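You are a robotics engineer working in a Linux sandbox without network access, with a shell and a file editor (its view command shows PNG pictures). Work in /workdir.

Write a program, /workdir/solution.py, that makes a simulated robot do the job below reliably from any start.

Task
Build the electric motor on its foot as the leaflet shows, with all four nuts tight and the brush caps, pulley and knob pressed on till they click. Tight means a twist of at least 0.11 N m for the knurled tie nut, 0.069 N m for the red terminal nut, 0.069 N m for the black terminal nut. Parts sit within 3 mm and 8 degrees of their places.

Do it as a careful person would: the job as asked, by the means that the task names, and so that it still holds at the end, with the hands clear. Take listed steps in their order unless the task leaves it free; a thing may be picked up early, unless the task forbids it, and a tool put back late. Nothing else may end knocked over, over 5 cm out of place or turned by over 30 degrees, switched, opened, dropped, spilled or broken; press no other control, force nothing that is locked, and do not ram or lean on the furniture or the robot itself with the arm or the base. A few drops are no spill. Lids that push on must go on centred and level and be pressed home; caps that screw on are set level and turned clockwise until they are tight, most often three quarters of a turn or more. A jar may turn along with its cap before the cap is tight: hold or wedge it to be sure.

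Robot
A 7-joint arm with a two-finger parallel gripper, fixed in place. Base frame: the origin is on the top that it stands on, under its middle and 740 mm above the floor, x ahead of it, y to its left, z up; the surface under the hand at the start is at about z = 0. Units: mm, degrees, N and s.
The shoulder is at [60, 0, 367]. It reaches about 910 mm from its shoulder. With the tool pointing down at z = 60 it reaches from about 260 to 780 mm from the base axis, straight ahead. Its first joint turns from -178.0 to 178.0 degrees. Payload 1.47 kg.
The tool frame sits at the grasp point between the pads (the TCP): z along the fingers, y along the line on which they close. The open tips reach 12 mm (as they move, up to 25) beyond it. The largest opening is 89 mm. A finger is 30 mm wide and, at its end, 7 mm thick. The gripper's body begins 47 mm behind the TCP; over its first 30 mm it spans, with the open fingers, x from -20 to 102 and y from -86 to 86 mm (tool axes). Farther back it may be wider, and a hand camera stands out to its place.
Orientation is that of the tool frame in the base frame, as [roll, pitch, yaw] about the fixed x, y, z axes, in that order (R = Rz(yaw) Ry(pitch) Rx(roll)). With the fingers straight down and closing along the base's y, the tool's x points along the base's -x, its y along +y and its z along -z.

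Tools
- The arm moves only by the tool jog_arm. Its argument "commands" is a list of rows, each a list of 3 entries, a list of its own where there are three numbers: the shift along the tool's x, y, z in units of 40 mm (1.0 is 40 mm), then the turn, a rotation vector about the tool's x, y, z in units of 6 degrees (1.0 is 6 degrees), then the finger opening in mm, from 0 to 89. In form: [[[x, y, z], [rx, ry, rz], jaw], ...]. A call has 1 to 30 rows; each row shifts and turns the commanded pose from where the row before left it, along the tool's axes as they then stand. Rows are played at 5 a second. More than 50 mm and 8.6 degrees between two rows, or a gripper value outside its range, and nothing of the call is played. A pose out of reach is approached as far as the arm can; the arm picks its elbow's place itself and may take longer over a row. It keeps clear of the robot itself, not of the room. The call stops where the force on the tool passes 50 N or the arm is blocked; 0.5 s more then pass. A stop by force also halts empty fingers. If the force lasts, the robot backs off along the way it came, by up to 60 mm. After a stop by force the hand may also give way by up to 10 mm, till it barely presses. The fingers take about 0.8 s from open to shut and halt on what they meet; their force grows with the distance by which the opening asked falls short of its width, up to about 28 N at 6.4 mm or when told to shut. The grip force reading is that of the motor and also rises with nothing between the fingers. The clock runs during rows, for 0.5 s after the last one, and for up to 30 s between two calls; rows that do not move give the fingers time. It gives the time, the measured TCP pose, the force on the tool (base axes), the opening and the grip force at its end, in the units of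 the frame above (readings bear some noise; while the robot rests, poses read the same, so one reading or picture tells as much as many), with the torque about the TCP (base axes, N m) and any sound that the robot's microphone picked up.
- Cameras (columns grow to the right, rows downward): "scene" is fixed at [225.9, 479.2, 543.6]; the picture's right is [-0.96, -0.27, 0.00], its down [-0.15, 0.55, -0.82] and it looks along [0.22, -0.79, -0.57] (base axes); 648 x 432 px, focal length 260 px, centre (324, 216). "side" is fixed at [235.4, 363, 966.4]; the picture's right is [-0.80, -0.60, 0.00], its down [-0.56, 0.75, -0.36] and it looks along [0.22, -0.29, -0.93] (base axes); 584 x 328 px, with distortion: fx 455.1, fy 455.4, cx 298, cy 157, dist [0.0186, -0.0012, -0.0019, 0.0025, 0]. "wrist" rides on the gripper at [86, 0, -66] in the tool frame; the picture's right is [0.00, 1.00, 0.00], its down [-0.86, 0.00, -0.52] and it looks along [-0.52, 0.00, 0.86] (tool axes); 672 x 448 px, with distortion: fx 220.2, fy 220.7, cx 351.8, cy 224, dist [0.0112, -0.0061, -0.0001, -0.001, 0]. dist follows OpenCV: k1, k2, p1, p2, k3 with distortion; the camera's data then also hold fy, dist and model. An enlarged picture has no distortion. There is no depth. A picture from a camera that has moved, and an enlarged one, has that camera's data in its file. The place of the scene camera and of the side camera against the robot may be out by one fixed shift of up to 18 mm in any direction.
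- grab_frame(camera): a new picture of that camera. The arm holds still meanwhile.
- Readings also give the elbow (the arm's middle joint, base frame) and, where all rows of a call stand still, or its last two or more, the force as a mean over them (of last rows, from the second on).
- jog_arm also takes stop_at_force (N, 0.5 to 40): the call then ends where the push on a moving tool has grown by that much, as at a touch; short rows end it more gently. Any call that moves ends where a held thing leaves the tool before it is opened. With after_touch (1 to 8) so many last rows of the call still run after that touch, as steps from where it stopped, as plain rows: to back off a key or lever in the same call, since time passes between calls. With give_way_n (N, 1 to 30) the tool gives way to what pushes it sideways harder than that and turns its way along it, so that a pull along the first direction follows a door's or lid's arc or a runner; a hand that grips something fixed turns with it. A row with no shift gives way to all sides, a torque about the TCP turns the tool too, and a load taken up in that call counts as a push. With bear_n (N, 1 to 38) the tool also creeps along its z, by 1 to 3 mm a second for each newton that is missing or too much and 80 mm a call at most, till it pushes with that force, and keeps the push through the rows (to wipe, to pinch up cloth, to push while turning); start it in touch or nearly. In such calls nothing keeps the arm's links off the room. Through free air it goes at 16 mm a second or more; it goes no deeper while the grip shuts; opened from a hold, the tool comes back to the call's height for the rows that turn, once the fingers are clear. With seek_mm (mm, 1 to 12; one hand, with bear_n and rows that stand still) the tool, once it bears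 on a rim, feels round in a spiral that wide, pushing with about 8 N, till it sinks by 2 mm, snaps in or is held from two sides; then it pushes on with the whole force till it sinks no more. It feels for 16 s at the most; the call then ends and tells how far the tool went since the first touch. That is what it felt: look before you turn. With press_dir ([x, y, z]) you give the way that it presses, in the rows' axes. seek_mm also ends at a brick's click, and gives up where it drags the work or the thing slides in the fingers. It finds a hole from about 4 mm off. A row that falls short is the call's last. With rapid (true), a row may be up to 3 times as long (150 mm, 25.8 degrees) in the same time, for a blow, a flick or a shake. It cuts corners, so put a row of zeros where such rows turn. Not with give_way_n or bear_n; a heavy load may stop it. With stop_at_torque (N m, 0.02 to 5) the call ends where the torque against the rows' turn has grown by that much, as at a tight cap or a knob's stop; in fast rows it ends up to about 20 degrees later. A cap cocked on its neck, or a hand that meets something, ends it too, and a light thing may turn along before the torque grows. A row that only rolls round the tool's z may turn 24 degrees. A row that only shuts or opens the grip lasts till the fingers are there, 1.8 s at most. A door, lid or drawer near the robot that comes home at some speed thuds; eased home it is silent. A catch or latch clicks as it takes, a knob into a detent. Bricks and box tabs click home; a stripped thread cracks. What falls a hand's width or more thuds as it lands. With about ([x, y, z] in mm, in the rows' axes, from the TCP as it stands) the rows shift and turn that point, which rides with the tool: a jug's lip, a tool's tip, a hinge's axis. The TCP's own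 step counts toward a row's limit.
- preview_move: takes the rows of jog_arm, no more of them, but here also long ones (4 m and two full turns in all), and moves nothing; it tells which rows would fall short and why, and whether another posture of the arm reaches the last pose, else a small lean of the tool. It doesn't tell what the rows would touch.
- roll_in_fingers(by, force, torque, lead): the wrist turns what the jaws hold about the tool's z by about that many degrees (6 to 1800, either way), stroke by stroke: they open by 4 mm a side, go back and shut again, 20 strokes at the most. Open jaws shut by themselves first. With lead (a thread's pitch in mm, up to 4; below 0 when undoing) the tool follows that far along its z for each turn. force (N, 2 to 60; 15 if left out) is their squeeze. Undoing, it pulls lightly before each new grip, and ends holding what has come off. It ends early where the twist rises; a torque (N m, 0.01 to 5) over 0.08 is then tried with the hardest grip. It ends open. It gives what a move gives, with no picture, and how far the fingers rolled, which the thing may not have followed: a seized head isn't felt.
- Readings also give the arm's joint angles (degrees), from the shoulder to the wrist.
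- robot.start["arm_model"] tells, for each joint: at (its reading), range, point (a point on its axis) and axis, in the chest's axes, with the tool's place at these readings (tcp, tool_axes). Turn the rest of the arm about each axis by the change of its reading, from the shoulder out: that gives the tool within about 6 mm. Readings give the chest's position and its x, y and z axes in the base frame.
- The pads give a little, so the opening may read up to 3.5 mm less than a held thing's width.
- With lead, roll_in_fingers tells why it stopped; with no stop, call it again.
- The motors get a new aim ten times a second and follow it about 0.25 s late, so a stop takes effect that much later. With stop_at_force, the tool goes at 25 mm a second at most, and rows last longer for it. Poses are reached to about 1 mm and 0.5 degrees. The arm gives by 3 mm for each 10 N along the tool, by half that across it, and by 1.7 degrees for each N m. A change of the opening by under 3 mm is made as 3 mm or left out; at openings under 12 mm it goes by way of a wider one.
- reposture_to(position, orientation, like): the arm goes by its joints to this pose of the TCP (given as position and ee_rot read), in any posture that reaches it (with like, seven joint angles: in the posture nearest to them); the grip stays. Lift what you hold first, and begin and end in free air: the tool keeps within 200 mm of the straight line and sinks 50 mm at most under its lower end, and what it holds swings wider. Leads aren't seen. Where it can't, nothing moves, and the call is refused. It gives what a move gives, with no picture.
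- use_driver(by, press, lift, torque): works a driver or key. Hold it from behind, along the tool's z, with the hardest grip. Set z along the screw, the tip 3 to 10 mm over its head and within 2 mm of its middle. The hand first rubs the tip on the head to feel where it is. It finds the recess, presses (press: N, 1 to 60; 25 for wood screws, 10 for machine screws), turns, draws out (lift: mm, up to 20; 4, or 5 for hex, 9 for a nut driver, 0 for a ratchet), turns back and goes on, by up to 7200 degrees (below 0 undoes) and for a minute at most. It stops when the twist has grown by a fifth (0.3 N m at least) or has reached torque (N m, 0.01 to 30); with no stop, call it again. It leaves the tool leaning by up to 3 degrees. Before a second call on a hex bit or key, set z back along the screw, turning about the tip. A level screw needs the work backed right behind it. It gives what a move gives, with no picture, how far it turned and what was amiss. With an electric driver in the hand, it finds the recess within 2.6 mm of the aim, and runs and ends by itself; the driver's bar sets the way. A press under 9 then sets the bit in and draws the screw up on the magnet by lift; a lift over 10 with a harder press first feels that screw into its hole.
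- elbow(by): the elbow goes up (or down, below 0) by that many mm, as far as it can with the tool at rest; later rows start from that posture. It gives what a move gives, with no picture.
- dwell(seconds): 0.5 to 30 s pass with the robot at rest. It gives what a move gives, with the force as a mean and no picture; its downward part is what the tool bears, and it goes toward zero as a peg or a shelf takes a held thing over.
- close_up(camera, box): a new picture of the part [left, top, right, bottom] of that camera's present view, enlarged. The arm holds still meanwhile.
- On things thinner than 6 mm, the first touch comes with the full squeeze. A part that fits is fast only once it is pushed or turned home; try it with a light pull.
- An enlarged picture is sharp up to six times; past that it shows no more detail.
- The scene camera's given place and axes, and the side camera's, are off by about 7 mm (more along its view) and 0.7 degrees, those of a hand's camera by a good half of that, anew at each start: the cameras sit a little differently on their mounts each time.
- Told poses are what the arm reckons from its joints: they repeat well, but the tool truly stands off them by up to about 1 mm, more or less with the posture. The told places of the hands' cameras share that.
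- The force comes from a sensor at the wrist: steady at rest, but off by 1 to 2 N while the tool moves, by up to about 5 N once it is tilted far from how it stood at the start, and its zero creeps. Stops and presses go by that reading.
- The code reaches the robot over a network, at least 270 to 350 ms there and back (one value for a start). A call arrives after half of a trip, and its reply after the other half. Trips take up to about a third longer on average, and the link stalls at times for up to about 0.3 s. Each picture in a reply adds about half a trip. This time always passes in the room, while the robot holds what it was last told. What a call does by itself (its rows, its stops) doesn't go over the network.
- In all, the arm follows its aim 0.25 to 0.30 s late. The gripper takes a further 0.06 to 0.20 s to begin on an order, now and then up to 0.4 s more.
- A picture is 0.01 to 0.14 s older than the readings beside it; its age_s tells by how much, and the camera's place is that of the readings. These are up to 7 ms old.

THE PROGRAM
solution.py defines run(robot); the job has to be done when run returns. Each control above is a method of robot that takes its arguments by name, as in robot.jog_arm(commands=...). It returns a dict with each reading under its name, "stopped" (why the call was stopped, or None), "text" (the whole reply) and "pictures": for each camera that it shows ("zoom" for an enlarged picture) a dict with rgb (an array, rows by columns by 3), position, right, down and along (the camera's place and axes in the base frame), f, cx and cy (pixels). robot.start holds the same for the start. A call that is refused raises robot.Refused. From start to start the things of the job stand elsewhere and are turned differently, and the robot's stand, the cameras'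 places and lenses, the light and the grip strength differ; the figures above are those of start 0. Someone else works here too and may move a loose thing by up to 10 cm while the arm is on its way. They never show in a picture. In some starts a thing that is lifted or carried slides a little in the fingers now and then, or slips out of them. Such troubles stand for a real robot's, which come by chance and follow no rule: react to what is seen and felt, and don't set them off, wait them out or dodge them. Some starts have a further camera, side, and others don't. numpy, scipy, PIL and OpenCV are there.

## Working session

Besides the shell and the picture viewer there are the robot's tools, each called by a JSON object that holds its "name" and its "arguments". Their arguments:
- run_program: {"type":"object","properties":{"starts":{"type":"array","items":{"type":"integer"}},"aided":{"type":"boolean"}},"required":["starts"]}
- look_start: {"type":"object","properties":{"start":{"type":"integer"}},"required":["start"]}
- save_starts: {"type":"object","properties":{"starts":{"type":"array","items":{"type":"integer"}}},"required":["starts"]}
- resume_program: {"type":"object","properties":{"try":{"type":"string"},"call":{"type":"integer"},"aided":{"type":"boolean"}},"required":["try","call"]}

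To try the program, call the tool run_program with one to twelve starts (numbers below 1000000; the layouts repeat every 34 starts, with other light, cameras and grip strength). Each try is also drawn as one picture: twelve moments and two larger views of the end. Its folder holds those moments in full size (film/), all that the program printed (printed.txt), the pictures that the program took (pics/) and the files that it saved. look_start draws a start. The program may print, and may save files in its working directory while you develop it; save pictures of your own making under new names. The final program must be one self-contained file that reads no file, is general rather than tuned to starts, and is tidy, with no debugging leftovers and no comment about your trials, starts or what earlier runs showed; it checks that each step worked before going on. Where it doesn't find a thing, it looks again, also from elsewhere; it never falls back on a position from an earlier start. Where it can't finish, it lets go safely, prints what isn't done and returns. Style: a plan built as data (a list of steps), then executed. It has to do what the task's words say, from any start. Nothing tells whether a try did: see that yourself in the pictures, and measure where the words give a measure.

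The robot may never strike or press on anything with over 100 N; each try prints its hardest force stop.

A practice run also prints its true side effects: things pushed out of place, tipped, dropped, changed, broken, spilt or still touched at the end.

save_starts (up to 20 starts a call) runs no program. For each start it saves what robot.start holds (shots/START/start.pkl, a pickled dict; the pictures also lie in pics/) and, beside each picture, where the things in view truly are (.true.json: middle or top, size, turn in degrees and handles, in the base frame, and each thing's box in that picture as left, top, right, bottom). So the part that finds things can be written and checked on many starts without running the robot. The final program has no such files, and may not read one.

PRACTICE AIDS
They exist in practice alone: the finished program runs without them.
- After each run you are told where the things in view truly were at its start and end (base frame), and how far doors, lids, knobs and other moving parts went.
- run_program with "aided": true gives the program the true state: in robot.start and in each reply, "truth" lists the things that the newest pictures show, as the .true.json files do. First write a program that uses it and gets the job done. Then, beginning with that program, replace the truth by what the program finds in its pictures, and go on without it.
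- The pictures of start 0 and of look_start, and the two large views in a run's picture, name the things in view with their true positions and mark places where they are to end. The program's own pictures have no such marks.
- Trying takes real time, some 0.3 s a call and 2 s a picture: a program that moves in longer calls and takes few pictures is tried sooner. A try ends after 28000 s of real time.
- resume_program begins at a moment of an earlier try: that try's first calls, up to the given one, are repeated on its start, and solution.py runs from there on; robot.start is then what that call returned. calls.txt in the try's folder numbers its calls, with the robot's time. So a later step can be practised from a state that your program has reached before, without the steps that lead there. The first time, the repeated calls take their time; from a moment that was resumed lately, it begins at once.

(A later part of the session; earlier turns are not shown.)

```bash
cd /workdir && ls && wc -l src/*
```

```text
__pycache__
build.sh
dev
dev.sh
mont.py
old
pics
runs
shots
solution.py
src
src_bak1
start0
v
   11 src/00_head.py
  216 src/10_geometry.py
   71 src/20_shapes.py
   47 src/25_plan.py
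  147 src/30_view.py
  209 src/40_arm.py
   39 src/45_eye.py
  103 src/50_foot.py
  109 src/60_room.py
  243 src/65_find.py
  202 src/70_survey.py
  204 src/75_grasp.py
  188 src/80_fitter.py
   10 src/90_main.py
 1799 total
```

```bash
cd /workdir && cat src/00_head.py src/10_geometry.py src/20_shapes.py src/25_plan.py
```

```text
"""Builds the electric motor on its foot, step by step as the leaflet shows."""

from collections import namedtuple
from functools import lru_cache
from itertools import islice

import cv2
import numpy as np
from scipy import ndimage
from scipy.optimize import least_squares
from scipy.spatial.transform import Rotation
# ---------------------------------------------------------------- geometry

UP = np.array([0.0, 0.0, 1.0])


def vec(*parts):
    return np.hstack(parts).astype(float)


def unit(v):
    return v / np.maximum(np.linalg.norm(v, axis=-1, keepdims=True), 1e-12)


def wrap(angle, period=360.0):
    return (angle + period / 2) % period - period / 2


def bearing(v):
    return float(np.degrees(np.arctan2(v[1], v[0])))


def turn(degrees):
    """The rotation matrix of a rotation vector given in degrees."""
    return cv2.Rodrigues(np.radians(np.asarray(degrees, float)))[0]


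def turn_of(matrix):
    return np.degrees(Rotation.from_matrix(matrix).as_rotvec())


def spin(yaw):
    return turn([0, 0, yaw])


def pointing_down(yaw):
    """Tool axes with the fingers straight down and the camera's side at this bearing."""
    return spin(yaw) @ np.diag([1.0, -1.0, -1.0])


class Pose:
    """A place and three axes; calling it carries points out of its frame."""

    def __init__(self, p=(0, 0, 0), R=None):
        self.p = np.array(p, float)
        self.R = np.eye(3) if R is None else np.array(R, float)

    def __call__(self, points):
        return np.asarray(points, float) @ self.R.T + self.p

    def __mul__(self, other):
        return Pose(self(other.p), self.R @ other.R)

    def inside(self, points):
        return (np.asarray(points, float) - self.p) @ self.R

    def inverse(self):
        return Pose(-self.p @ self.R, self.R.T)

    def shifted(self, shift):
        return Pose(self.p + shift, self.R)

    def raised(self, height):
        return self.shifted(height * UP)

    def at_height(self, z):
        return Pose(vec(self.p[:2], z), self.R)

    def towards(self, other, share):
        return Pose(self.p + share * (other.p - self.p), self.R @ turn(share * turn_of(self.R.T @ other.R)))

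    def apart(self, other):
        return np.linalg.norm(other.p - self.p), np.linalg.norm(turn_of(self.R.T @ other.R))

    @property
    def yaw(self):
        return bearing(self.R[:, 0])

    @property
    def lean(self):
        return float(np.degrees(np.arccos(np.clip(self.R[2, 2], -1, 1))))


def flat(x, y, z=0.0, yaw=0.0):
    return Pose([x, y, z], spin(yaw))


def ring(radius, count):
    angle = (np.arange(count) + 0.5) * 2 * np.pi / count
    return radius * np.stack([np.cos(angle), np.sin(angle)], 1)


def lattice(*axes):
    return np.stack(np.meshgrid(*axes, indexing='ij'), -1)


def spread(low, high, step):
    return np.linspace(low, high, int(np.ceil((high - low) / step)) + 1)


def with_z(xy, z):
    xy = np.asarray(xy, float)
    return np.concatenate([xy, np.broadcast_to(np.asarray(z, float), xy.shape[:-1])[..., None]], -1)


class Solid:
    """An upright prism, round (a radius) or a polygon (anticlockwise), with round holes (x, y, radius).

    marks tells which of its edges a picture shows well: t top rim, b bottom rim, s sides, h holes.
    """

    def __init__(self, outline, low, high, at=(0, 0), holes=(), marks='tbsh'):
        self.round = np.isscalar(outline)
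        self.corners = (ring(outline, 24) if self.round else np.array(outline, float)) + at
        self.middle = self.corners.mean(0)
        self.radius = np.linalg.norm(self.corners - self.middle, axis=1).max()
        self.low, self.high, self.holes, self.marks = low, high, holes, marks

    def beyond(self, xy):
        """How far these points lie outside the outline (below 0 inside)."""
        if self.round:
            return np.linalg.norm(xy - self.middle, axis=-1) - self.radius
        side = np.roll(self.corners, -1, 0) - self.corners
        rel = xy[..., None, :] - self.corners
        along = np.clip((rel * side).sum(-1) / (side * side).sum(-1), 0, 1)
        distance = np.linalg.norm(rel - along[..., None] * side, axis=-1).min(-1)
        straddles = (rel[..., 1] >= 0) != (rel[..., 1] >= side[:, 1])
        left = (rel[..., 0] * side[:, 1] - rel[..., 1] * side[:, 0]) * np.sign(side[:, 1]) < 0
        return np.where((straddles & left).sum(-1) % 2 == 1, -distance, distance)

    def distance(self, points):
        out = self.beyond(points[..., :2])
        over = np.maximum(points[..., 2] - self.high, self.low - points[..., 2])
        return np.hypot(np.maximum(out, 0), np.maximum(over, 0)) + np.minimum(np.maximum(out, over), 0)

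    def hides(self, points, eye, slack=-0.15):
        """Whether the solid, grown by slack, stands between these points and the eye."""
        ray = eye - points
        rise = np.where(np.abs(ray[:, 2]) < 1e-6, 1e-6, ray[:, 2])
        ends = (np.array([[self.low - slack], [self.high + slack]]) - points[:, 2]) / rise
        first, last = np.clip(ends.min(0), 0, 1), np.clip(ends.max(0), 0, 1)
        across, offset = ray[:, :2], points[:, :2] - self.middle
        nearest = np.clip(-(offset * across).sum(1) / ((across * across).sum(1) + 1e-9), first, last)
        hit = (last > first) & (np.linalg.norm(offset + nearest[:, None] * across, axis=1) < self.radius + slack)
        if not self.round and hit.any():
            share = first[hit, None] + (last - first)[hit, None] * np.linspace(0, 1, 9)
            hit[hit] = self.beyond(points[hit, None, :2] + share[..., None] * across[hit, None]).min(1) < slack
        return hit

    def rim(self, step):
        """Points along the outline and the way that it runs there."""
        if self.round:
            return circle_rim(self.middle, self.radius, step)
        points, ways = [], []
        for a, b in zip(self.corners, np.roll(self.corners, -1, 0)):
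            count = max(1, int(np.linalg.norm(b - a) / step))
            points.append(a + (b - a) * ((np.arange(count) + 0.5) / count)[:, None])
            ways.append(np.tile(unit(b - a), (count, 1)))
        return np.vstack(points), np.vstack(ways)

    def skin(self, step):
        """Points all over its outside."""
        low, high = self.corners.min(0), self.corners.max(0)
        face = lattice(*[spread(a, b, step) for a, b in zip(low, high)]).reshape(-1, 2)
        face = face[self.beyond(face) < 0.01]
        rim = self.rim(step)[0]
        return np.vstack([with_z(face, self.low), with_z(face, self.high)]
                         + [with_z(rim, z) for z in spread(self.low, self.high, step)])

    def edges(self, eye, step):
        """Lists of (points, directions) on the edges that face the eye."""
        found = []
        xy, way = self.rim(step)
        facing = ((eye[:2] - xy) * way[:, ::-1] * [1, -1]).sum(1) > 0
        for mark, z, open_side in (('t', self.high, eye[2] > self.high), ('b', self.low, eye[2] < self.low)):
            if mark in self.marks:
                keep = facing | open_side
                found.append((with_z(xy[keep], z), with_z(way[keep], 0)))
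        if 'h' in self.marks and not self.low <= eye[2] <= self.high:
            for x, y, radius in self.holes:
                xy, way = circle_rim(np.array([x, y]), radius, step * 0.6)
                found.append((with_z(xy, self.high if eye[2] > self.high else self.low), with_z(way, 0)))
        reach = np.linalg.norm(eye[:2] - self.middle)
        if 's' in self.marks and self.round and reach > 2 * self.radius:
            to_eye, sine = unit(eye[:2] - self.middle), self.radius / reach
            count = max(1, int((self.high - self.low) * reach / np.linalg.norm(eye - vec(self.middle, 0)) / step))
            z = self.low + (self.high - self.low) * (np.arange(count) + 0.5) / count
            for side in (-1, 1):
                out = sine * to_eye + side * np.sqrt(1 - sine ** 2) * to_eye[::-1] * [-1, 1]
                found.append((with_z(np.tile(self.middle + self.radius * out, (count, 1)), z), np.tile(UP, (count, 1))))
        return found


def circle_rim(centre, radius, step):
    out = ring(1.0, max(10, int(2 * np.pi * radius / step)))
    return centre + radius * out, out[:, ::-1] * [-1, 1]


def slab(length, width, corner=0.0):
    x, y = length / 2, width / 2
    if not corner:
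        return [(x, -y), (x, y), (-x, y), (-x, -y)]
    return mirrored([(x - corner, -y), (x, corner - y), (x, y - corner), (x - corner, y)])


def mirrored(half):
    return list(half) + [(-x, y) for x, y in reversed(half)]


def hidden(points, eye, screens, slack=-0.15):
    """Which points the (pose, solids) pairs hide from the eye."""
    out = np.zeros(len(points), bool)
    for pose, solids in screens:
        local, local_eye = pose.inside(points), pose.inside(eye)
        for solid in solids:
            out |= solid.hides(local, local_eye, slack)
    return out
# ---------------------------------------------------------------- the kit

PLATE_TOP = 14.0
ROD, PIN, HOLDER, FRONT = 42.0, (24.0, 41.0), 13.0, -52.0
RED_POST, BLACK_POST, SWITCH_POST = (-58.0, FRONT), (-14.0, FRONT), (48.0, FRONT)


def post(radius, low, tip, flat_radius, at=(0, 0)):
    """A pin with a pointed end."""
    return [Solid(radius, low, tip - 2.2, at, marks='s'), Solid(flat_radius, tip - 2.2, tip, at, marks='t')]


FOOT = [Solid(slab(152, 132, 3), 0, 13, (0, -6.3), marks=''),
        Solid(slab(146, 126, 3), 13, PLATE_TOP, (0, -6.3), marks=''),
        Solid(slab(190, 18), 0, 5, marks=''),
        Solid(9, PLATE_TOP, 24, holes=[(0, 0, 2.2)]),
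        Solid(11, PLATE_TOP, 19, RED_POST), Solid(11, PLATE_TOP, 19, BLACK_POST),
        Solid(17, PLATE_TOP, 17, SWITCH_POST),
        *post(2.5, 19, 26, 1.4, RED_POST), *post(2.5, 19, 26, 1.4, BLACK_POST), *post(2, 17, 38, 0.9, SWITCH_POST),
        *post(2.5, PLATE_TOP, 75, 1.4, (-ROD, 0)), *post(2.5, PLATE_TOP, 75, 1.4, (ROD, 0)),
        *post(2, PLATE_TOP, 34, 0.9, (-PIN[0], PIN[1])), *post(2, PLATE_TOP, 34, 0.9, PIN)]
FOOT_HOLES = np.array([(12.7 * i, 12.7 * j - 6.0, PLATE_TOP - 0.5) for i in range(-5, 6) for j in range(-4, 5)
                       if (j > -3 or 0 <= i <= 2) and not (j in (0, 1) and abs(i) in (0, 3))])

SHAPES = {
    'steel spacer': [Solid(6.9, 0, 11.9, holes=[(0, 0, 3)])],
    'brass spacer': [Solid(6.9, 0, 15.9, holes=[(0, 0, 3)])],
    'field core': [Solid(mirrored([(30, -27), (52, -14), (52, 14), (41, 20.5), (41, 50), (38, 53), (30.5, 53),
                                   (30.5, 27)]), 0, 18, holes=[(-ROD, 0, 2.8), (ROD, 0, 2.8), (0, 0, 19.5)])],
    'field coil': [Solid(slab(11, 24, 1.5), 0, 43, (x, 0), [(x, 0, 2.4)]) for x in (-24, 24)]
    + [Solid(slab(37, 17), 13, 29, marks='')],
    'armature': [Solid(17, 33, 39.6, marks='ts'), Solid(18, 12, 29, marks='bs'), Solid(2, 0, 12, marks=''),
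                 *post(2, 39.6, 86, 0.9)],
    'brush plate': [Solid(mirrored([(16, -24), (53, -9), (53, 9), (16, 24)]), 0, 2.9, marks='th',
                          holes=[(-ROD, 0, 2.9), (ROD, 0, 2.9), (0, 0, 2.4)])]
    + [Solid(4.8, 2.9, 11, (0, y), [(0, y, 3.3)], marks='th') for y in (-HOLDER, HOLDER)],
    'tie nut': [Solid(9.6, 0.8, 10, holes=[(0, 0, 2.8)]), Solid(8.3, 0, 0.8, holes=[(0, 0, 2.8)], marks='bh')],
    'carbon brush': [Solid(3, 0, 16), Solid(3, 16, 24, marks='ts')],
    'brush cap': [Solid(7, 0, 1, holes=[(0, 0, 5.2)], marks='bh'), Solid(7, 1, 16.5, marks='ts')],
    'pulley': [Solid(13, 0, 9.3), Solid(6, 9.3, 12.8)],
    'red nut': [Solid(9.3, 0, 12, holes=[(0, 0, 2.85)])],
    'black nut': [Solid(9.3, 0, 12, holes=[(0, 0, 2.85)])],
    'switch wheel': [Solid(15.5, 0, 2.5, marks='t'), Solid(6.8, 2.5, 12, holes=[(0, 0, 2.4)])],
    'switch knob': [Solid(8, 0, 11.5), Solid(6.5, 11.5, 13, marks='t')],
    'brush block': [Solid(slab(72, 28, 3), 0, 12)],
    'spare block': [Solid(slab(48, 48, 3), 0, 13, holes=[(0, 0, 2.2)])],
}

PLATE_REST = [Solid(slab(70, 44), 0, 9)]
ALIKE_ENDS = ('steel spacer', 'brass spacer', 'field core', 'field coil')

# Lightness, red against green and yellow against blue of each kind, as against the bench.
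PAINTS = {
    'steel spacer': (-0.2, 0.02, 0.01), 'brass spacer': (-0.3, 0.15, 0.38), 'field core': (-0.15, 0.05, 0.04),
    'field coil': (-0.6, 0.39, 0.18), 'armature': (-0.35, 0.18, 0.11), 'brush plate': (-0.25, 0.37, 0.17),
    'tie nut': (-0.1, 0.13, 0.42), 'carbon brush': (-0.4, 0.06, 0.03), 'brush cap': (-0.65, 0.02, 0.01),
    'pulley': (-0.2, -0.27, 0.02), 'red nut': (-0.45, 0.67, 0.03), 'black nut': (-0.65, 0.02, 0.01),
    'switch wheel': (0, 0.43, 0.4), 'switch knob': (0, 0.08, 0.15), 'brush block': (0, 0.3, 0.35),
    'spare block': (0, 0.3, 0.35),
}

# How things may rest, as (tilt, height of what they rest on): the usual way first, then on a side or upside down.
RESTS = {kind: [((0, 0), 0), ((0, 90), 0), ((0, 180), 0)] for kind in SHAPES}
RESTS.update({
    'field core': [((0, 0), 0), ((0, 180), 0)],
    'field coil': [((0, 0), 0), ((90, 0), 0), ((180, 0), 0)],
    'armature': [((0, 0), 0), ((0, 35), 0), ((0, 90), 0)],
    'brush plate': [((0, 0), 9), ((0, 0), 0), ((0, 180), 0)],
    'carbon brush': [((0, 90), 0), ((0, 0), 0)],
    'brush block': [((0, 0), 0)], 'spare block': [((0, 0), 0)],
})
# How a part is gripped: across this width, the finger tips this high over its underside (a leaning hand's lower
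# corner no lower than floor), closing along this bearing of its own frame (None for round parts). The pads can
# touch it between the two heights of span.
Grip = namedtuple('Grip', 'width tips floor closing span')
GRIPS = {
    'steel spacer': Grip(13.8, 2, 1.6, None, (0, 12)),
    'brass spacer': Grip(13.8, 3, 1.6, None, (0, 16)),
    'field core': Grip(54, 3, 1.6, 90, (0, 18)),
    'field coil': Grip(59, 32.5, 32, 0, (26, 43)),
    'armature': Grip(4, 52, 44, None, (48, 82)),
    'brush plate': Grip(48, -3, -7.4, 90, (0, 3)),
    'tie nut': Grip(19.2, 2, 1.6, None, (1, 10)),
    'carbon brush': Grip(6, 14, 13, None, (4, 24)),
    'brush cap': Grip(14, 4, 2, None, (0, 16)),
    'pulley': Grip(26, 1.6, 1.6, None, (0, 9)),
    'red nut': Grip(19.4, 2.5, 1.6, None, (0, 12)),
    'black nut': Grip(19.4, 2.5, 1.6, None, (0, 12)),
    'switch wheel': Grip(13.6, 4.2, 4, None, (3, 12)),
    'switch knob': Grip(16, 2.5, 1.6, None, (0, 11.5)),
}

# ---------------------------------------------------------------- the plan

# A step sets a part at a place of the foot. Its underside meets the pin or hole at the height entry, is let go at
# rest and ends at seat: by itself, screwed down to a torque (N m), or pressed till it clicks.
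Step = namedtuple('Step', 'part at entry rest seat torque click', defaults=(0, False))
PLAN = [
    Step('steel spacer', (-ROD, 0), 75, 14, 14),
    Step('steel spacer', (ROD, 0), 75, 14, 14),
    Step('field core', (0, 0), 75, 26, 26),
    Step('brass spacer', (-ROD, 0), 75, 44, 44),
    Step('brass spacer', (ROD, 0), 75, 44, 44),
    Step('field coil', (0, PIN[1]), 34, 14, 14),
    Step('armature', (0, 0), 34, 16, 16),
    Step('brush plate', (0, 0), 102, 60, 60),
    Step('tie nut', (-ROD, 0), 75, 68, 63, torque=0.15),
    Step('tie nut', (ROD, 0), 75, 68, 63, torque=0.15),
    Step('carbon brush', (0, HOLDER), 71, 60, 55.6),
    Step('carbon brush', (0, -HOLDER), 71, 60, 55.6),
    Step('brush cap', (0, HOLDER), 79.6, 67.2, 66, click=True),
    Step('brush cap', (0, -HOLDER), 79.6, 67.2, 66, click=True),
    Step('pulley', (0, 0), 102, 93.5, 92.3, click=True),
    Step('black nut', BLACK_POST, 26, 24, 19, torque=0.11),
    Step('red nut', RED_POST, 26, 24, 19, torque=0.11),
    Step('switch wheel', SWITCH_POST, 38, 17, 17),
    Step('switch knob', SWITCH_POST, 38, 30.4, 29.3, click=True),
]
```

```bash
cd /workdir && cat src/30_view.py src/40_arm.py src/45_eye.py src/50_foot.py
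```

```text
# ---------------------------------------------------------------- pictures

class View:
    """A picture with its camera. The mount corrects the camera's told place."""

    def __init__(self, picture, mount=None, screens=()):
        self.rgb = np.ascontiguousarray(picture['rgb'])
        u, _, vt = np.linalg.svd(np.stack([picture['right'], picture['down'], picture['along']], 1))
        self.told = Pose(picture['position'], u @ vt)
        self.camera = self.told * (mount or Pose())
        self.focal = np.array([picture['f'], picture.get('fy', picture['f'])], float)
        self.centre = np.array([picture['cx'], picture['cy']], float) - 0.5
        self.dist = picture.get('dist')
        self.size = np.array(self.rgb.shape[1::-1])
        self.screens = list(screens)
        self.tones = {}

    @property
    def eye(self):
        return self.camera.p

    def project(self, points, camera=None):
        local = (camera or self.camera).inside(points)
        xy = local[..., :2] / np.maximum(local[..., 2:], 1e-3)
        if self.dist is not None:
            k1, k2, p1, p2, k3 = self.dist
            x, y = xy[..., 0], xy[..., 1]
            r = np.minimum(x * x + y * y, 4.0)
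            xy = xy * (1 + r * (k1 + r * (k2 + r * k3)))[..., None] + (r < 4.0)[..., None] * np.stack(
                [2 * p1 * x * y + p2 * (r + 2 * x * x), p1 * (r + 2 * y * y) + 2 * p2 * x * y], -1)
        return np.clip(xy * self.focal + self.centre, -1e4, 1e4)

    def on_level(self, pixels, z):
        """Where the rays of these pixels meet the level z."""
        xy = (np.asarray(pixels, float) - self.centre) / self.focal
        ray = with_z(xy, 1) @ self.camera.R.T
        return self.eye + ray * ((z - self.eye[2]) / ray[..., 2])[..., None]

    def holds(self, pixels, margin=2):
        return ((pixels >= margin) & (pixels <= self.size - 1 - margin)).all(-1)

    def scale(self, point):
        """Pixels to the millimetre at this point."""
        return self.focal[0] / max(self.camera.inside(point)[2], 1.0)

    def tone(self, blur):
        """The picture, smoothed, on a scale on which light and shade keep a contrast's size."""
        if blur not in self.tones:
            self.tones[blur] = np.log(cv2.GaussianBlur(self.rgb.astype(np.float32), (0, 0), blur) + 24)
        return self.tones[blur]

    def sample(self, pixels, image=None):
        image = self.rgb if image is None else image
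        grid = pixels.reshape(-1, pixels.shape[-2], 2).astype(np.float32)
        rows = [cv2.remap(image, grid[i:i + 30000], None, cv2.INTER_LINEAR, borderMode=cv2.BORDER_REPLICATE)
                for i in range(0, len(grid), 30000)]
        return np.concatenate(rows).reshape(pixels.shape[:-1] + image.shape[2:])

    def edges(self, solids, pose, step, screens=()):
        """Points (in the thing's frame) on its edges in plain sight, and the edges' normals in the picture."""
        eye = pose.inside(self.eye)
        found = [edge for solid in solids for edge in solid.edges(eye, step)]
        points, ways = np.vstack([edge[0] for edge in found]), np.vstack([edge[1] for edge in found])
        pixels = self.project(pose(points))
        keep = self.holds(pixels, 4) & ~hidden(points, eye, [(Pose(), solids)])
        keep &= ~hidden(pose(points), self.eye, self.screens + list(screens), 0.4)
        along = unit(self.project(pose(points + 0.1 * ways)) - pixels)
        return points[keep], along[keep, ::-1] * [-1, 1]

    def contrast(self, pixels, normals, offsets, blur):
        """The colour step across each edge at these offsets along its normal, smoothed along the edge."""
        along = normals[:, ::-1] * [1, -1]
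        line = pixels[:, None] + normals[:, None] * offsets[None, :, None]
        image, step = self.tone(blur), 0
        for slide in (-1.2 * blur, 1.2 * blur):
            centre = line + slide * along[:, None]
            step = step + (self.sample(centre + blur * normals[:, None], image)
                           - self.sample(centre - blur * normals[:, None], image))
        return np.linalg.norm(step, axis=-1) / 2

    def find_edges(self, pixels, normals, reach):
        """For each expected edge, the offset in pixels of the likeliest true one, and its contrast."""
        blur = 1.0 if reach < 9 else 2.0
        offsets = np.arange(-np.ceil(reach) - 1, np.ceil(reach) + 1.1, 0.5 * blur)
        step = self.contrast(pixels, normals, offsets, blur)
        before, here, after = step[:, :-2], step[:, 1:-1], step[:, 2:]
        merit = ((here >= before) & (here > after)) * np.sqrt(here) * np.exp(-0.7 * (offsets[1:-1] / reach) ** 2)
        rows, best = np.arange(len(pixels)), merit.argmax(1)
        before, here, after = before[rows, best], here[rows, best], after[rows, best]
        between = 0.5 * (before - after) / np.minimum(before + after - 2 * here, -1e-6)
        return offsets[best + 1] + np.clip(between, -1, 1) * 0.5 * blur, here * (merit.max(1) > 0)


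Fit = namedtuple('Fit', 'pose support seen')
FAINT = 0.035


def sharpness(view, solids, pose, screens=()):
    """For points on a thing's edges, how sharply the picture shows them (0 to 1) and how much they tell of its height."""
    points, normals = view.edges(solids, pose, sum(2 * solid.radius for solid in solids) / 130, screens)
    if not len(points):
        return np.zeros((2, 0))
    pixels = view.project(pose(points))
    steps = view.contrast(pixels, normals, np.array([-1, -0.25, 0, 0.25, 1]) * view.scale(pose.p), 1.0)
    ridge = np.maximum(steps[:, 1:4].max(1) - steps[:, [0, 4]].mean(1), 0)
    return np.stack([ridge / (ridge + 2 * FAINT), (unit(view.project(pose(points) + UP) - pixels) * normals).sum(1) ** 2])


def nudged(pose, change):
    return Pose(pose.p + change[:3], turn(change[3:]) @ pose.R)


def fit_edges(views, solids, pose, freedom, reaches=(2.0, 1.2, 0.7, 0.45), screens=()):
    """Moves a thing till its edges lie on the pictures' edges.

    freedom gives, for shifts along and turns about the base's axes, how far each may plausibly go (0: fixed).
    The support is the share of its edges that the pictures bear out.
    """
    freedom = np.array(freedom, float)
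    free = np.flatnonzero(freedom)
    change, support, seen = np.zeros(6), 0.0, 0
    step = max(0.8, sum(np.ptp(solid.corners, axis=0).max() for solid in solids) / 110)
    for reach in reaches:
        now, rows, gaps, strengths = nudged(pose, change), [], [], []
        for view in views:
            points, normals = view.edges(solids, now, step, screens)
            if len(points):
                pixels, scale = view.project(now(points)), view.scale(now.p)
                offsets, strength = view.find_edges(pixels, normals, max(reach * scale, 1.5))
                slopes = [((view.project(nudged(pose, change + 0.01 * np.eye(6)[i])(points)) - pixels)
                           * normals).sum(1) / 0.01 for i in free]
                width = max(reach * scale / 3, 0.6)
                rows.append(np.stack(slopes, 1) / width)
                gaps.append(offsets / width)
                strengths.append(strength)
        seen = sum(map(len, gaps))
        if seen < 12:
            return Fit(now, 0.0, seen)
        rows, gaps, strength = np.vstack(rows), np.hstack(gaps), np.hstack(strengths)
        trust, move = np.clip(strength / (3 * FAINT), 0, 1) ** 2, np.zeros(len(free))
        for _ in range(8):
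            weight = 0.25 * trust / (1 + (gaps - rows @ move) ** 2) ** 1.5
            move = np.linalg.solve(rows.T @ (rows * weight[:, None]) + np.diag(freedom[free] ** -2.0),
                                   rows.T @ (weight * gaps) - change[free] / freedom[free] ** 2)
        change[free] += move
        support = float(np.mean((np.abs(gaps - rows @ move) < 1.6) * np.clip(strength / FAINT - 0.7, 0, 1)))
    return Fit(nudged(pose, change), support, seen)
# ---------------------------------------------------------------- the arm

WIDEST = 89.0
TWIST_LIMIT = 160.0


class Trouble(Exception):
    """A step did not work out as planned."""


def tip_reach(gap):
    """How far the finger tips reach beyond the TCP at this opening."""
    return np.sqrt(55.0 ** 2 - (gap / 2 - 9) ** 2) - 30.0


def hand_boxes(gap, narrowest=None):
    """The hand as boxes [low corner, high corner] in the tool frame, over a range of openings."""
    narrowest = gap if narrowest is None else narrowest
    inner, outer = narrowest / 2, gap / 2
    tip, short = max(tip_reach(gap), tip_reach(narrowest)), min(tip_reach(gap), tip_reach(narrowest))
    finger = [(16, 0, 7, 11, 0), (16, 0, 15, 43, 10.5), (15, 2, 20, 53, 42), (15, 2, 36, 76, 51), (8, 30, 55, 100, 60)]
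    boxes = []
    for x, near, far, back, front in finger:
        boxes.append([(-x, inner + near, short - back), (x, outer + far, tip - front)])
        boxes.append([(-x, -outer - far, short - back), (x, -inner - near, tip - front)])
    return np.array(boxes + [[(-28, -53, -90), (28, 53, -47)], [(-39, -53, -160), (39, 53, -90)],
                             [(-63, -19, -130), (-30, 19, -88)], [(74, -18, -110), (116, 18, -70)],
                             [(30, -8, -140), (90, 8, -92)], [(-46, -46, -300), (46, 46, -160)]], float)


def hand_solids(gap):
    return [Solid(slab(*(high - low)[:2]), low[2], high[2], (low + high)[:2] / 2) for low, high in hand_boxes(gap)[:11]]


@lru_cache(maxsize=None)
def hand_points(gap, narrowest):
    """Points on those faces of the hand that can meet something under it."""
    points = []
    for low, high in hand_boxes(gap, narrowest):
        step = 2.0 if high[2] > -20 else 3.8 if high[2] > -130 else 9.0
        x, y, z = [spread(a, b, step) for a, b in zip(low, high)]
        points += [lattice(x, y, z[-1:]).reshape(-1, 3), lattice(x[[0, -1]], y, z[::2]).reshape(-1, 3)]
    return np.vstack(points)


def swing_of(tool):
    """The rotation vector, level, that leans a tool pointing straight down into this one."""
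    axis = np.cross(-UP, tool.R[:, 2])
    return unit(axis) * np.degrees(np.arctan2(np.linalg.norm(axis), -tool.R[2, 2]))


def heading_of(tool):
    return bearing((turn(-swing_of(tool)) @ tool.R)[:, 0])


class Linkage:
    """What the arm's joints can do."""

    def __init__(self, start):
        model, chest = start['arm_model'], Pose(start['chest position'], np.transpose(start['chest axes']))
        self.at, self.limits = np.array(model['at']), np.array(model['range'])
        self.points, self.axes = chest(model['point']), np.array(model['axis']) @ chest.R.T
        self.tool = chest * Pose(model['tcp'], np.transpose(model['tool_axes']))
        self.shoulder, elbow, wrist = self.points[[1, 3, 5]]
        self.longest = np.linalg.norm(elbow - self.shoulder) + np.linalg.norm(wrist - elbow)
        self.hand_length = (self.tool.p - wrist) @ self.axes[6]
        self.wrist_offset = np.linalg.norm(np.cross(self.tool.p - wrist, self.axes[6]))

    def place(self, joints):
        """The tool's pose and the joints' points and axes in this posture."""
        carry, points, axes = Pose(), [], []
        for point, axis, change in zip(self.points, self.axes, joints - self.at):
            points.append(carry(point))
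            axes.append(carry.R @ axis)
            swung = turn(axis * change)
            carry = carry * Pose(point - swung @ point, swung)
        return carry * self.tool, np.array(points), np.array(axes)

    def posture(self, tool):
        """The joint angles for a pose, with elbow and wrist rolled as little as may be; None if there are none."""
        joints = vec(self.bearing_of(self.wrist_of(tool)), 20, 0, 110, 0, 50, -self.twist_of(tool))
        unrolled = np.array([0, 0, 60.0, 0, 30.0, 0, 0])
        for _ in range(40):
            now, points, axes = self.place(joints)
            miss = vec(tool.p - now.p, 200 * np.radians(turn_of(tool.R @ now.R.T)))
            slopes = np.hstack([np.cross(axes, now.p - points), 200 * axes])
            step = np.degrees(np.linalg.solve(slopes @ slopes.T + np.diag(unrolled + 40),
                                              slopes @ miss - unrolled * np.radians(joints)))
            joints = joints + step / max(1, np.abs(step).max() / 25)
            if np.abs(step).max() < 0.3:
                break
        within = (joints > self.limits[:, 0] + 4).all() and (joints < self.limits[:, 1] - 4).all()
        return joints if within and np.linalg.norm(miss) < 4 else None

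    def forearm(self, joints):
        """Points around the forearm's sides and underside."""
        elbow, wrist = self.place(joints)[1][[3, 5]]
        line = wrist + np.linspace(0, 1, 12)[:, None] * (elbow - wrist)
        return (line[:, None] + np.vstack([with_z(ring(50, 8), -20), [0, 0, -55]])).reshape(-1, 3)

    def bearing_of(self, point):
        return bearing(point - self.shoulder)

    def twist_of(self, tool):
        """The camera's side against the way out from the shoulder; the last joint can't pass 180 degrees."""
        return wrap(heading_of(tool) - self.bearing_of(tool.p))

    def wrist_of(self, tool):
        out, along = spin(self.bearing_of(tool.p))[:, 0], tool.R[:, 2]
        return tool.p - self.hand_length * along - self.wrist_offset * unit(out - (out @ along) * along)

    def slack(self, tool):
        """By how much the arm could still stretch at this pose, and by how much it could still fold."""
        span = self.wrist_of(tool) - self.shoulder
        return self.longest - 6 - np.linalg.norm(span), span @ spin(self.bearing_of(tool.p))[:, 0] - 125

    def within_reach(self, tool):
        """The nearest pose, in or out from the shoulder, that the arm reaches with ease."""
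        out = spin(self.bearing_of(tool.p))[:, 0]
        for _ in range(150):
            stretch, fold = self.slack(tool)
            if stretch > 4 and fold > 0:
                break
            tool = tool.shifted(out * (3 if fold <= 0 else -3))
        return tool


class Arm:
    """Moves the hand through poses of the base frame and keeps the latest readings."""

    def __init__(self, robot):
        self.robot, self.linkage, self.sounds = robot, Linkage(robot.start), []
        self.read(robot.start)
        self.aim, self.jaw = self.tool, min(self.gap, WIDEST)

    def read(self, reply):
        self.tool = Pose(reply['position'], Rotation.from_euler('xyz', reply['ee_rot'], degrees=True).as_matrix())
        self.gap, self.joints, self.stopped = reply['finger_gap'], np.array(reply['joint angles']), reply['stopped']
        self.force = np.array(reply.get('mean force', reply['contact_force']), float)
        self.sounds += [line for line in reply['text'].splitlines() if line.startswith('heard')]

    def rows(self, path, step):
        """Rows of jog_arm through a path of poses, finger openings (numbers) and pauses (None)."""
        rows, here = [], self.aim
        for item in path:
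            if not isinstance(item, Pose):
                self.jaw = self.jaw if item is None else float(np.clip(item, 0, WIDEST))
                rows.append([[0, 0, 0], [0, 0, 0], self.jaw])
                continue
            start, (shift, angle) = here, here.apart(item)
            count = int(max(1, np.ceil(shift / step), np.ceil(angle / 8.3)))
            for i in range(count):
                there = start.towards(item, (i + 1) / count)
                rows.append([(here.inside(there.p) / 40).tolist(), (turn_of(here.R.T @ there.R) / 6).tolist(), self.jaw])
                here = there
        return rows, here

    def play(self, *path, step=40.0, bound=False, **options):
        """Goes along the path. Returns whether the arm got to its end unstopped.

        In free air the measured pose corrects the reckoning of the commanded one; not so where the hand is bound.
        """
        rows, goal = self.rows(path, step)
        for i in range(0, len(rows), 30):
            self.read(self.robot.jog_arm(commands=rows[i:i + 30], **options))
            if self.stopped:
                break
        shift, angle = goal.apart(self.tool)
        arrived = not self.stopped and shift < 6 and angle < 3
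        self.aim = goal.towards(self.tool, 0 if options or bound else 0.25) if arrived else self.tool
        return arrived

    def go(self, *path, step=40.0):
        """Goes along a path through free air."""
        if not self.play(*path, step=step):
            raise Trouble('the arm was held up on its way')

    def bear(self, force, rows, **options):
        """Presses straight down with this force, however the hand leans."""
        self.play(*[None] * rows, bear_n=force, press_dir=(-self.tool.R[2]).tolist(), **options)
        self.aim = self.tool

    def back_off(self, height):
        """Goes straight up out of a touch."""
        self.play(self.aim.raised(height), None, step=6)
        self.aim = self.tool

    def settle(self, goal, within=0.45):
        """Brings the measured pose close to the goal; the joints stick a little, so each try starts from above."""
        for _ in range(3):
            miss = goal.p - self.tool.p
            if np.linalg.norm(miss[:2]) < within and abs(miss[2]) < 0.8 and goal.apart(self.tool)[1] < 0.45:
                break
            aim = Pose(self.aim.p + 0.7 * miss, turn(0.7 * turn_of(goal.R @ self.tool.R.T)) @ self.aim.R)
            self.play(aim.raised(3), aim, None)

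    def swing(self, goal):
        """Goes by the joints to the goal, through air that is known to be free, and takes the upright posture."""
        like = self.linkage.posture(goal)
        if like is None:
            raise Trouble('a pose is out of reach')
        angles = Rotation.from_matrix(goal.R).as_euler('xyz', degrees=True)
        try:
            self.read(self.robot.reposture_to(position=goal.p.tolist(), orientation=angles.tolist(), like=like.tolist()))
        except self.robot.Refused as refusal:
            raise Trouble(f'the arm finds no way ({refusal})') from refusal
        self.aim = self.tool
        if self.stopped:
            raise Trouble('the arm was held up on its way')
# ---------------------------------------------------------------- the cameras

class Eye:
    """Takes pictures and knows how the hand's camera sits."""

    def __init__(self, robot, arm):
        self.robot, self.arm, self.mount = robot, arm, Pose()
        self.wide = {name: View(picture) for name, picture in robot.start['pictures'].items()}
        self.seat = arm.tool.inverse() * self.wide['wrist'].told

    def camera_at(self, tool):
        return tool * self.seat * self.mount

    def view_of(self, picture, camera):
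        if camera != 'wrist':
            return View(picture)
        return View(picture, self.mount, [(self.arm.tool, hand_solids(self.arm.gap))])

    def frame(self, camera='wrist'):
        return self.view_of(self.robot.grab_frame(camera=camera)['pictures'][camera], camera)

    def enlarged(self, middle, zoom, camera='wrist'):
        size = self.wide[camera].size
        half = size / zoom / 2
        middle = np.clip(middle, half, size - half)
        reply = self.robot.close_up(camera=camera, box=vec(middle - half, middle + half).round(2).tolist())
        return self.view_of(reply['pictures']['zoom'], camera)

    def look_at(self, point, span, camera='wrist'):
        """A close-up that shows at least this many millimetres around the point, top to bottom."""
        wide = self.wide[camera]
        pose = self.camera_at(self.arm.tool) if camera == 'wrist' else wide.camera
        zoom = np.clip(wide.size[1] * pose.inside(point)[2] / (wide.focal[0] * span), 1.05, 6)
        return self.enlarged(wide.project(point, pose) + 0.5, zoom, camera)

    def stance(self, point, height, heading, lean=0.0, back=40.0):
        """A pose for looking at a point: the camera's side at this heading, the TCP that far back from the point."""
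        axes = pointing_down(heading) @ turn([0, lean, 0])
        return self.arm.linkage.within_reach(Pose(point - axes @ [back, 0, height], axes))
# ---------------------------------------------------------------- the foot and the hand camera's mount

def opponent(rgb):
    """Lightness, red against green and yellow against blue, each free of the light's strength."""
    tone = np.log(rgb.astype(np.float32) + 24)
    return np.stack([tone.mean(-1), tone[..., 0] - tone[..., 1], tone[..., 1] - tone[..., 2]], -1)


def foot_colours(xy):
    """The foot from above, as opponent colours against the bench."""
    patches = [(FOOT[0], (0, 0.3, 0.5)), (FOOT[1], (-0.5, 0.08, 0.03)), (FOOT[3], (0.1, 0.2, 0.8)),
               (FOOT[4], (0, 0.9, 0.1)), (FOOT[6], (-0.2, 0.5, 0.25))]
    colours = np.zeros(xy.shape[:-1] + (3,), np.float32)
    for solid, colour in patches:
        colours[solid.beyond(xy) < 0] = colour
    return colours


def guess_feet(view, count=3):
    """The places on the bench that look most like the foot, with their likeness."""
    cell, weights = 3.0, np.float32([0.35, 1.0, 0.7])
    grid = lattice(np.arange(-300, 951, cell), np.arange(-900, 901, cell))
    points = with_z(grid, PLATE_TOP + 2)
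    pixels = view.project(points)
    inside = view.holds(pixels) & (view.camera.inside(points)[..., 2] > 50)
    plan = opponent(view.sample(pixels)) * weights
    plan[~inside] = np.median(plan[inside], 0)
    plan += np.random.default_rng(0).normal(0, 0.02, plan.shape).astype(np.float32)
    patch = lattice(*[np.arange(-96, 97, cell)] * 2)
    best, best_yaw = -1.0, 0.0
    for yaw in range(0, 360, 8):
        template = cv2.GaussianBlur(foot_colours(patch @ spin(yaw)[:2, :2]) * weights, (0, 0), 1.0)
        likeness = cv2.matchTemplate(plan, template, cv2.TM_CCOEFF_NORMED)
        best_yaw, best = np.where(likeness > best, yaw, best_yaw), np.maximum(best, likeness)
    peaks = np.argwhere(best == ndimage.maximum_filter(best, 21))
    peaks = sorted(map(tuple, peaks), key=lambda peak: -best[peak])[:count]
    half = len(patch) // 2
    return [(float(best[i, j]), flat(*grid[i + half, j + half], 0, best_yaw[i, j])) for i, j in peaks]


def lay_on_holes(view, foot):
    """The pose near this one that has the bearing on a brass spot and the holes on wood-coloured ones."""
    cell, half = 0.5, 90
    near = lattice(*[np.arange(-36.0, 37)] * 2)
    rgb = cv2.GaussianBlur(view.sample(view.project(foot(with_z(near, 22)))).astype(np.float32), (0, 0), 5)
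    foot = foot * flat(*near.reshape(-1, 2)[(rgb[..., 1] - rgb[..., 2]).argmax()])
    patch = with_z(lattice(*[np.arange(-half, half, cell)] * 2), FOOT_HOLES[0, 2])
    wood = opponent(view.sample(view.project(foot(patch))))[..., 1:].sum(-1)
    spots = np.clip(cv2.GaussianBlur(wood, (0, 0), 1.3 / cell) - cv2.GaussianBlur(wood, (0, 0), 3.5 / cell), -0.1, 0.1)
    shifts = lattice(*[np.arange(-5, 5.1, 0.5)] * 2).reshape(-1, 2)
    best = (-np.inf, foot)
    for yaw in np.arange(-9, 9.1):
        for scale in np.arange(0.92, 1.09, 0.02):
            holes = scale * FOOT_HOLES[:, :2] @ spin(yaw)[:2, :2].T
            index = np.clip(np.round((shifts[:, None] + holes + half) / cell).astype(int), 0, len(spots) - 1)
            score = spots[index[..., 0], index[..., 1]].mean(1)
            if score.max() > best[0]:
                best = (score.max(), foot * flat(*shifts[score.argmax()], 0, yaw))
    return best[1]


def find_holes(view, foot, screens=()):
    """The foot's holes that the picture shows near their expected places: their points and pixels."""
    patch = with_z(lattice(*[np.arange(-5.5, 5.6, 0.25)] * 2), 0)
    radius = np.linalg.norm(patch, axis=-1)
    centres = foot(FOOT_HOLES)
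    clear = ~hidden(centres, view.eye, [(foot, FOOT[3:])] + view.screens + list(screens), 2.0)
    for _ in range(2):
        pixels = view.project(centres[:, None, None] + patch)
        rgb = view.sample(pixels).astype(float)
        wood = rgb[..., 0] - rgb[..., 2]
        ground = np.median(wood[:, radius > 4], 1)[:, None, None]
        peak = np.percentile(wood[:, radius < 4], 93, 1)[:, None, None]
        share = (wood - ground) / np.maximum(peak - ground, 1)
        spot = np.clip(2 * share - 0.5, 0, 1) * (radius < 4.5)
        area = spot.sum((1, 2))
        centres = centres + (spot[..., None] * patch).sum((1, 2)) / np.maximum(area, 1)[:, None]
    good = (clear & view.holds(pixels).all((1, 2)) & ((peak - ground).ravel() > 9) & (np.abs(area / 16 - 12.5) < 5)
            & (np.percentile(share[:, radius > 4], 97, 1) < 0.4))
    return FOOT_HOLES[good], view.project(centres[good])


def fit_foot(views, foot, mount):
    """Fits the foot's place and the camera's mount to the holes. Also gives how many holes agree in each view."""
    state = vec(mount.p, turn_of(mount.R), foot.p[:2], foot.yaw)
    usual = np.array([5, 5, 10, 0.5, 0.5, 0.5])

    def poses(x):
        return flat(x[6], x[7], 0, x[8]), Pose(x[:3], turn(x[3:6]))

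    def misses(x, sightings):
        place, seat = poses(x)
        return [(view.project(place(points), view.told * seat) - pixels) / view.scale(place.p)
                for view, (points, pixels) in zip(views, sightings)]

    for rough in (True, False):
        foot, mount = poses(state)
        for view in views:
            view.camera = view.told * mount
        sightings = [find_holes(view, lay_on_holes(view, foot) if rough else foot) for view in views]
        state = least_squares(lambda x: vec(np.vstack(misses(x, sightings)).ravel(), 0.6 * x[:6] / usual),
                              state, loss='soft_l1', f_scale=0.4).x
    return *poses(state), [int((np.linalg.norm(miss, axis=1) < 0.9).sum()) for miss in misses(state, sightings)]
```

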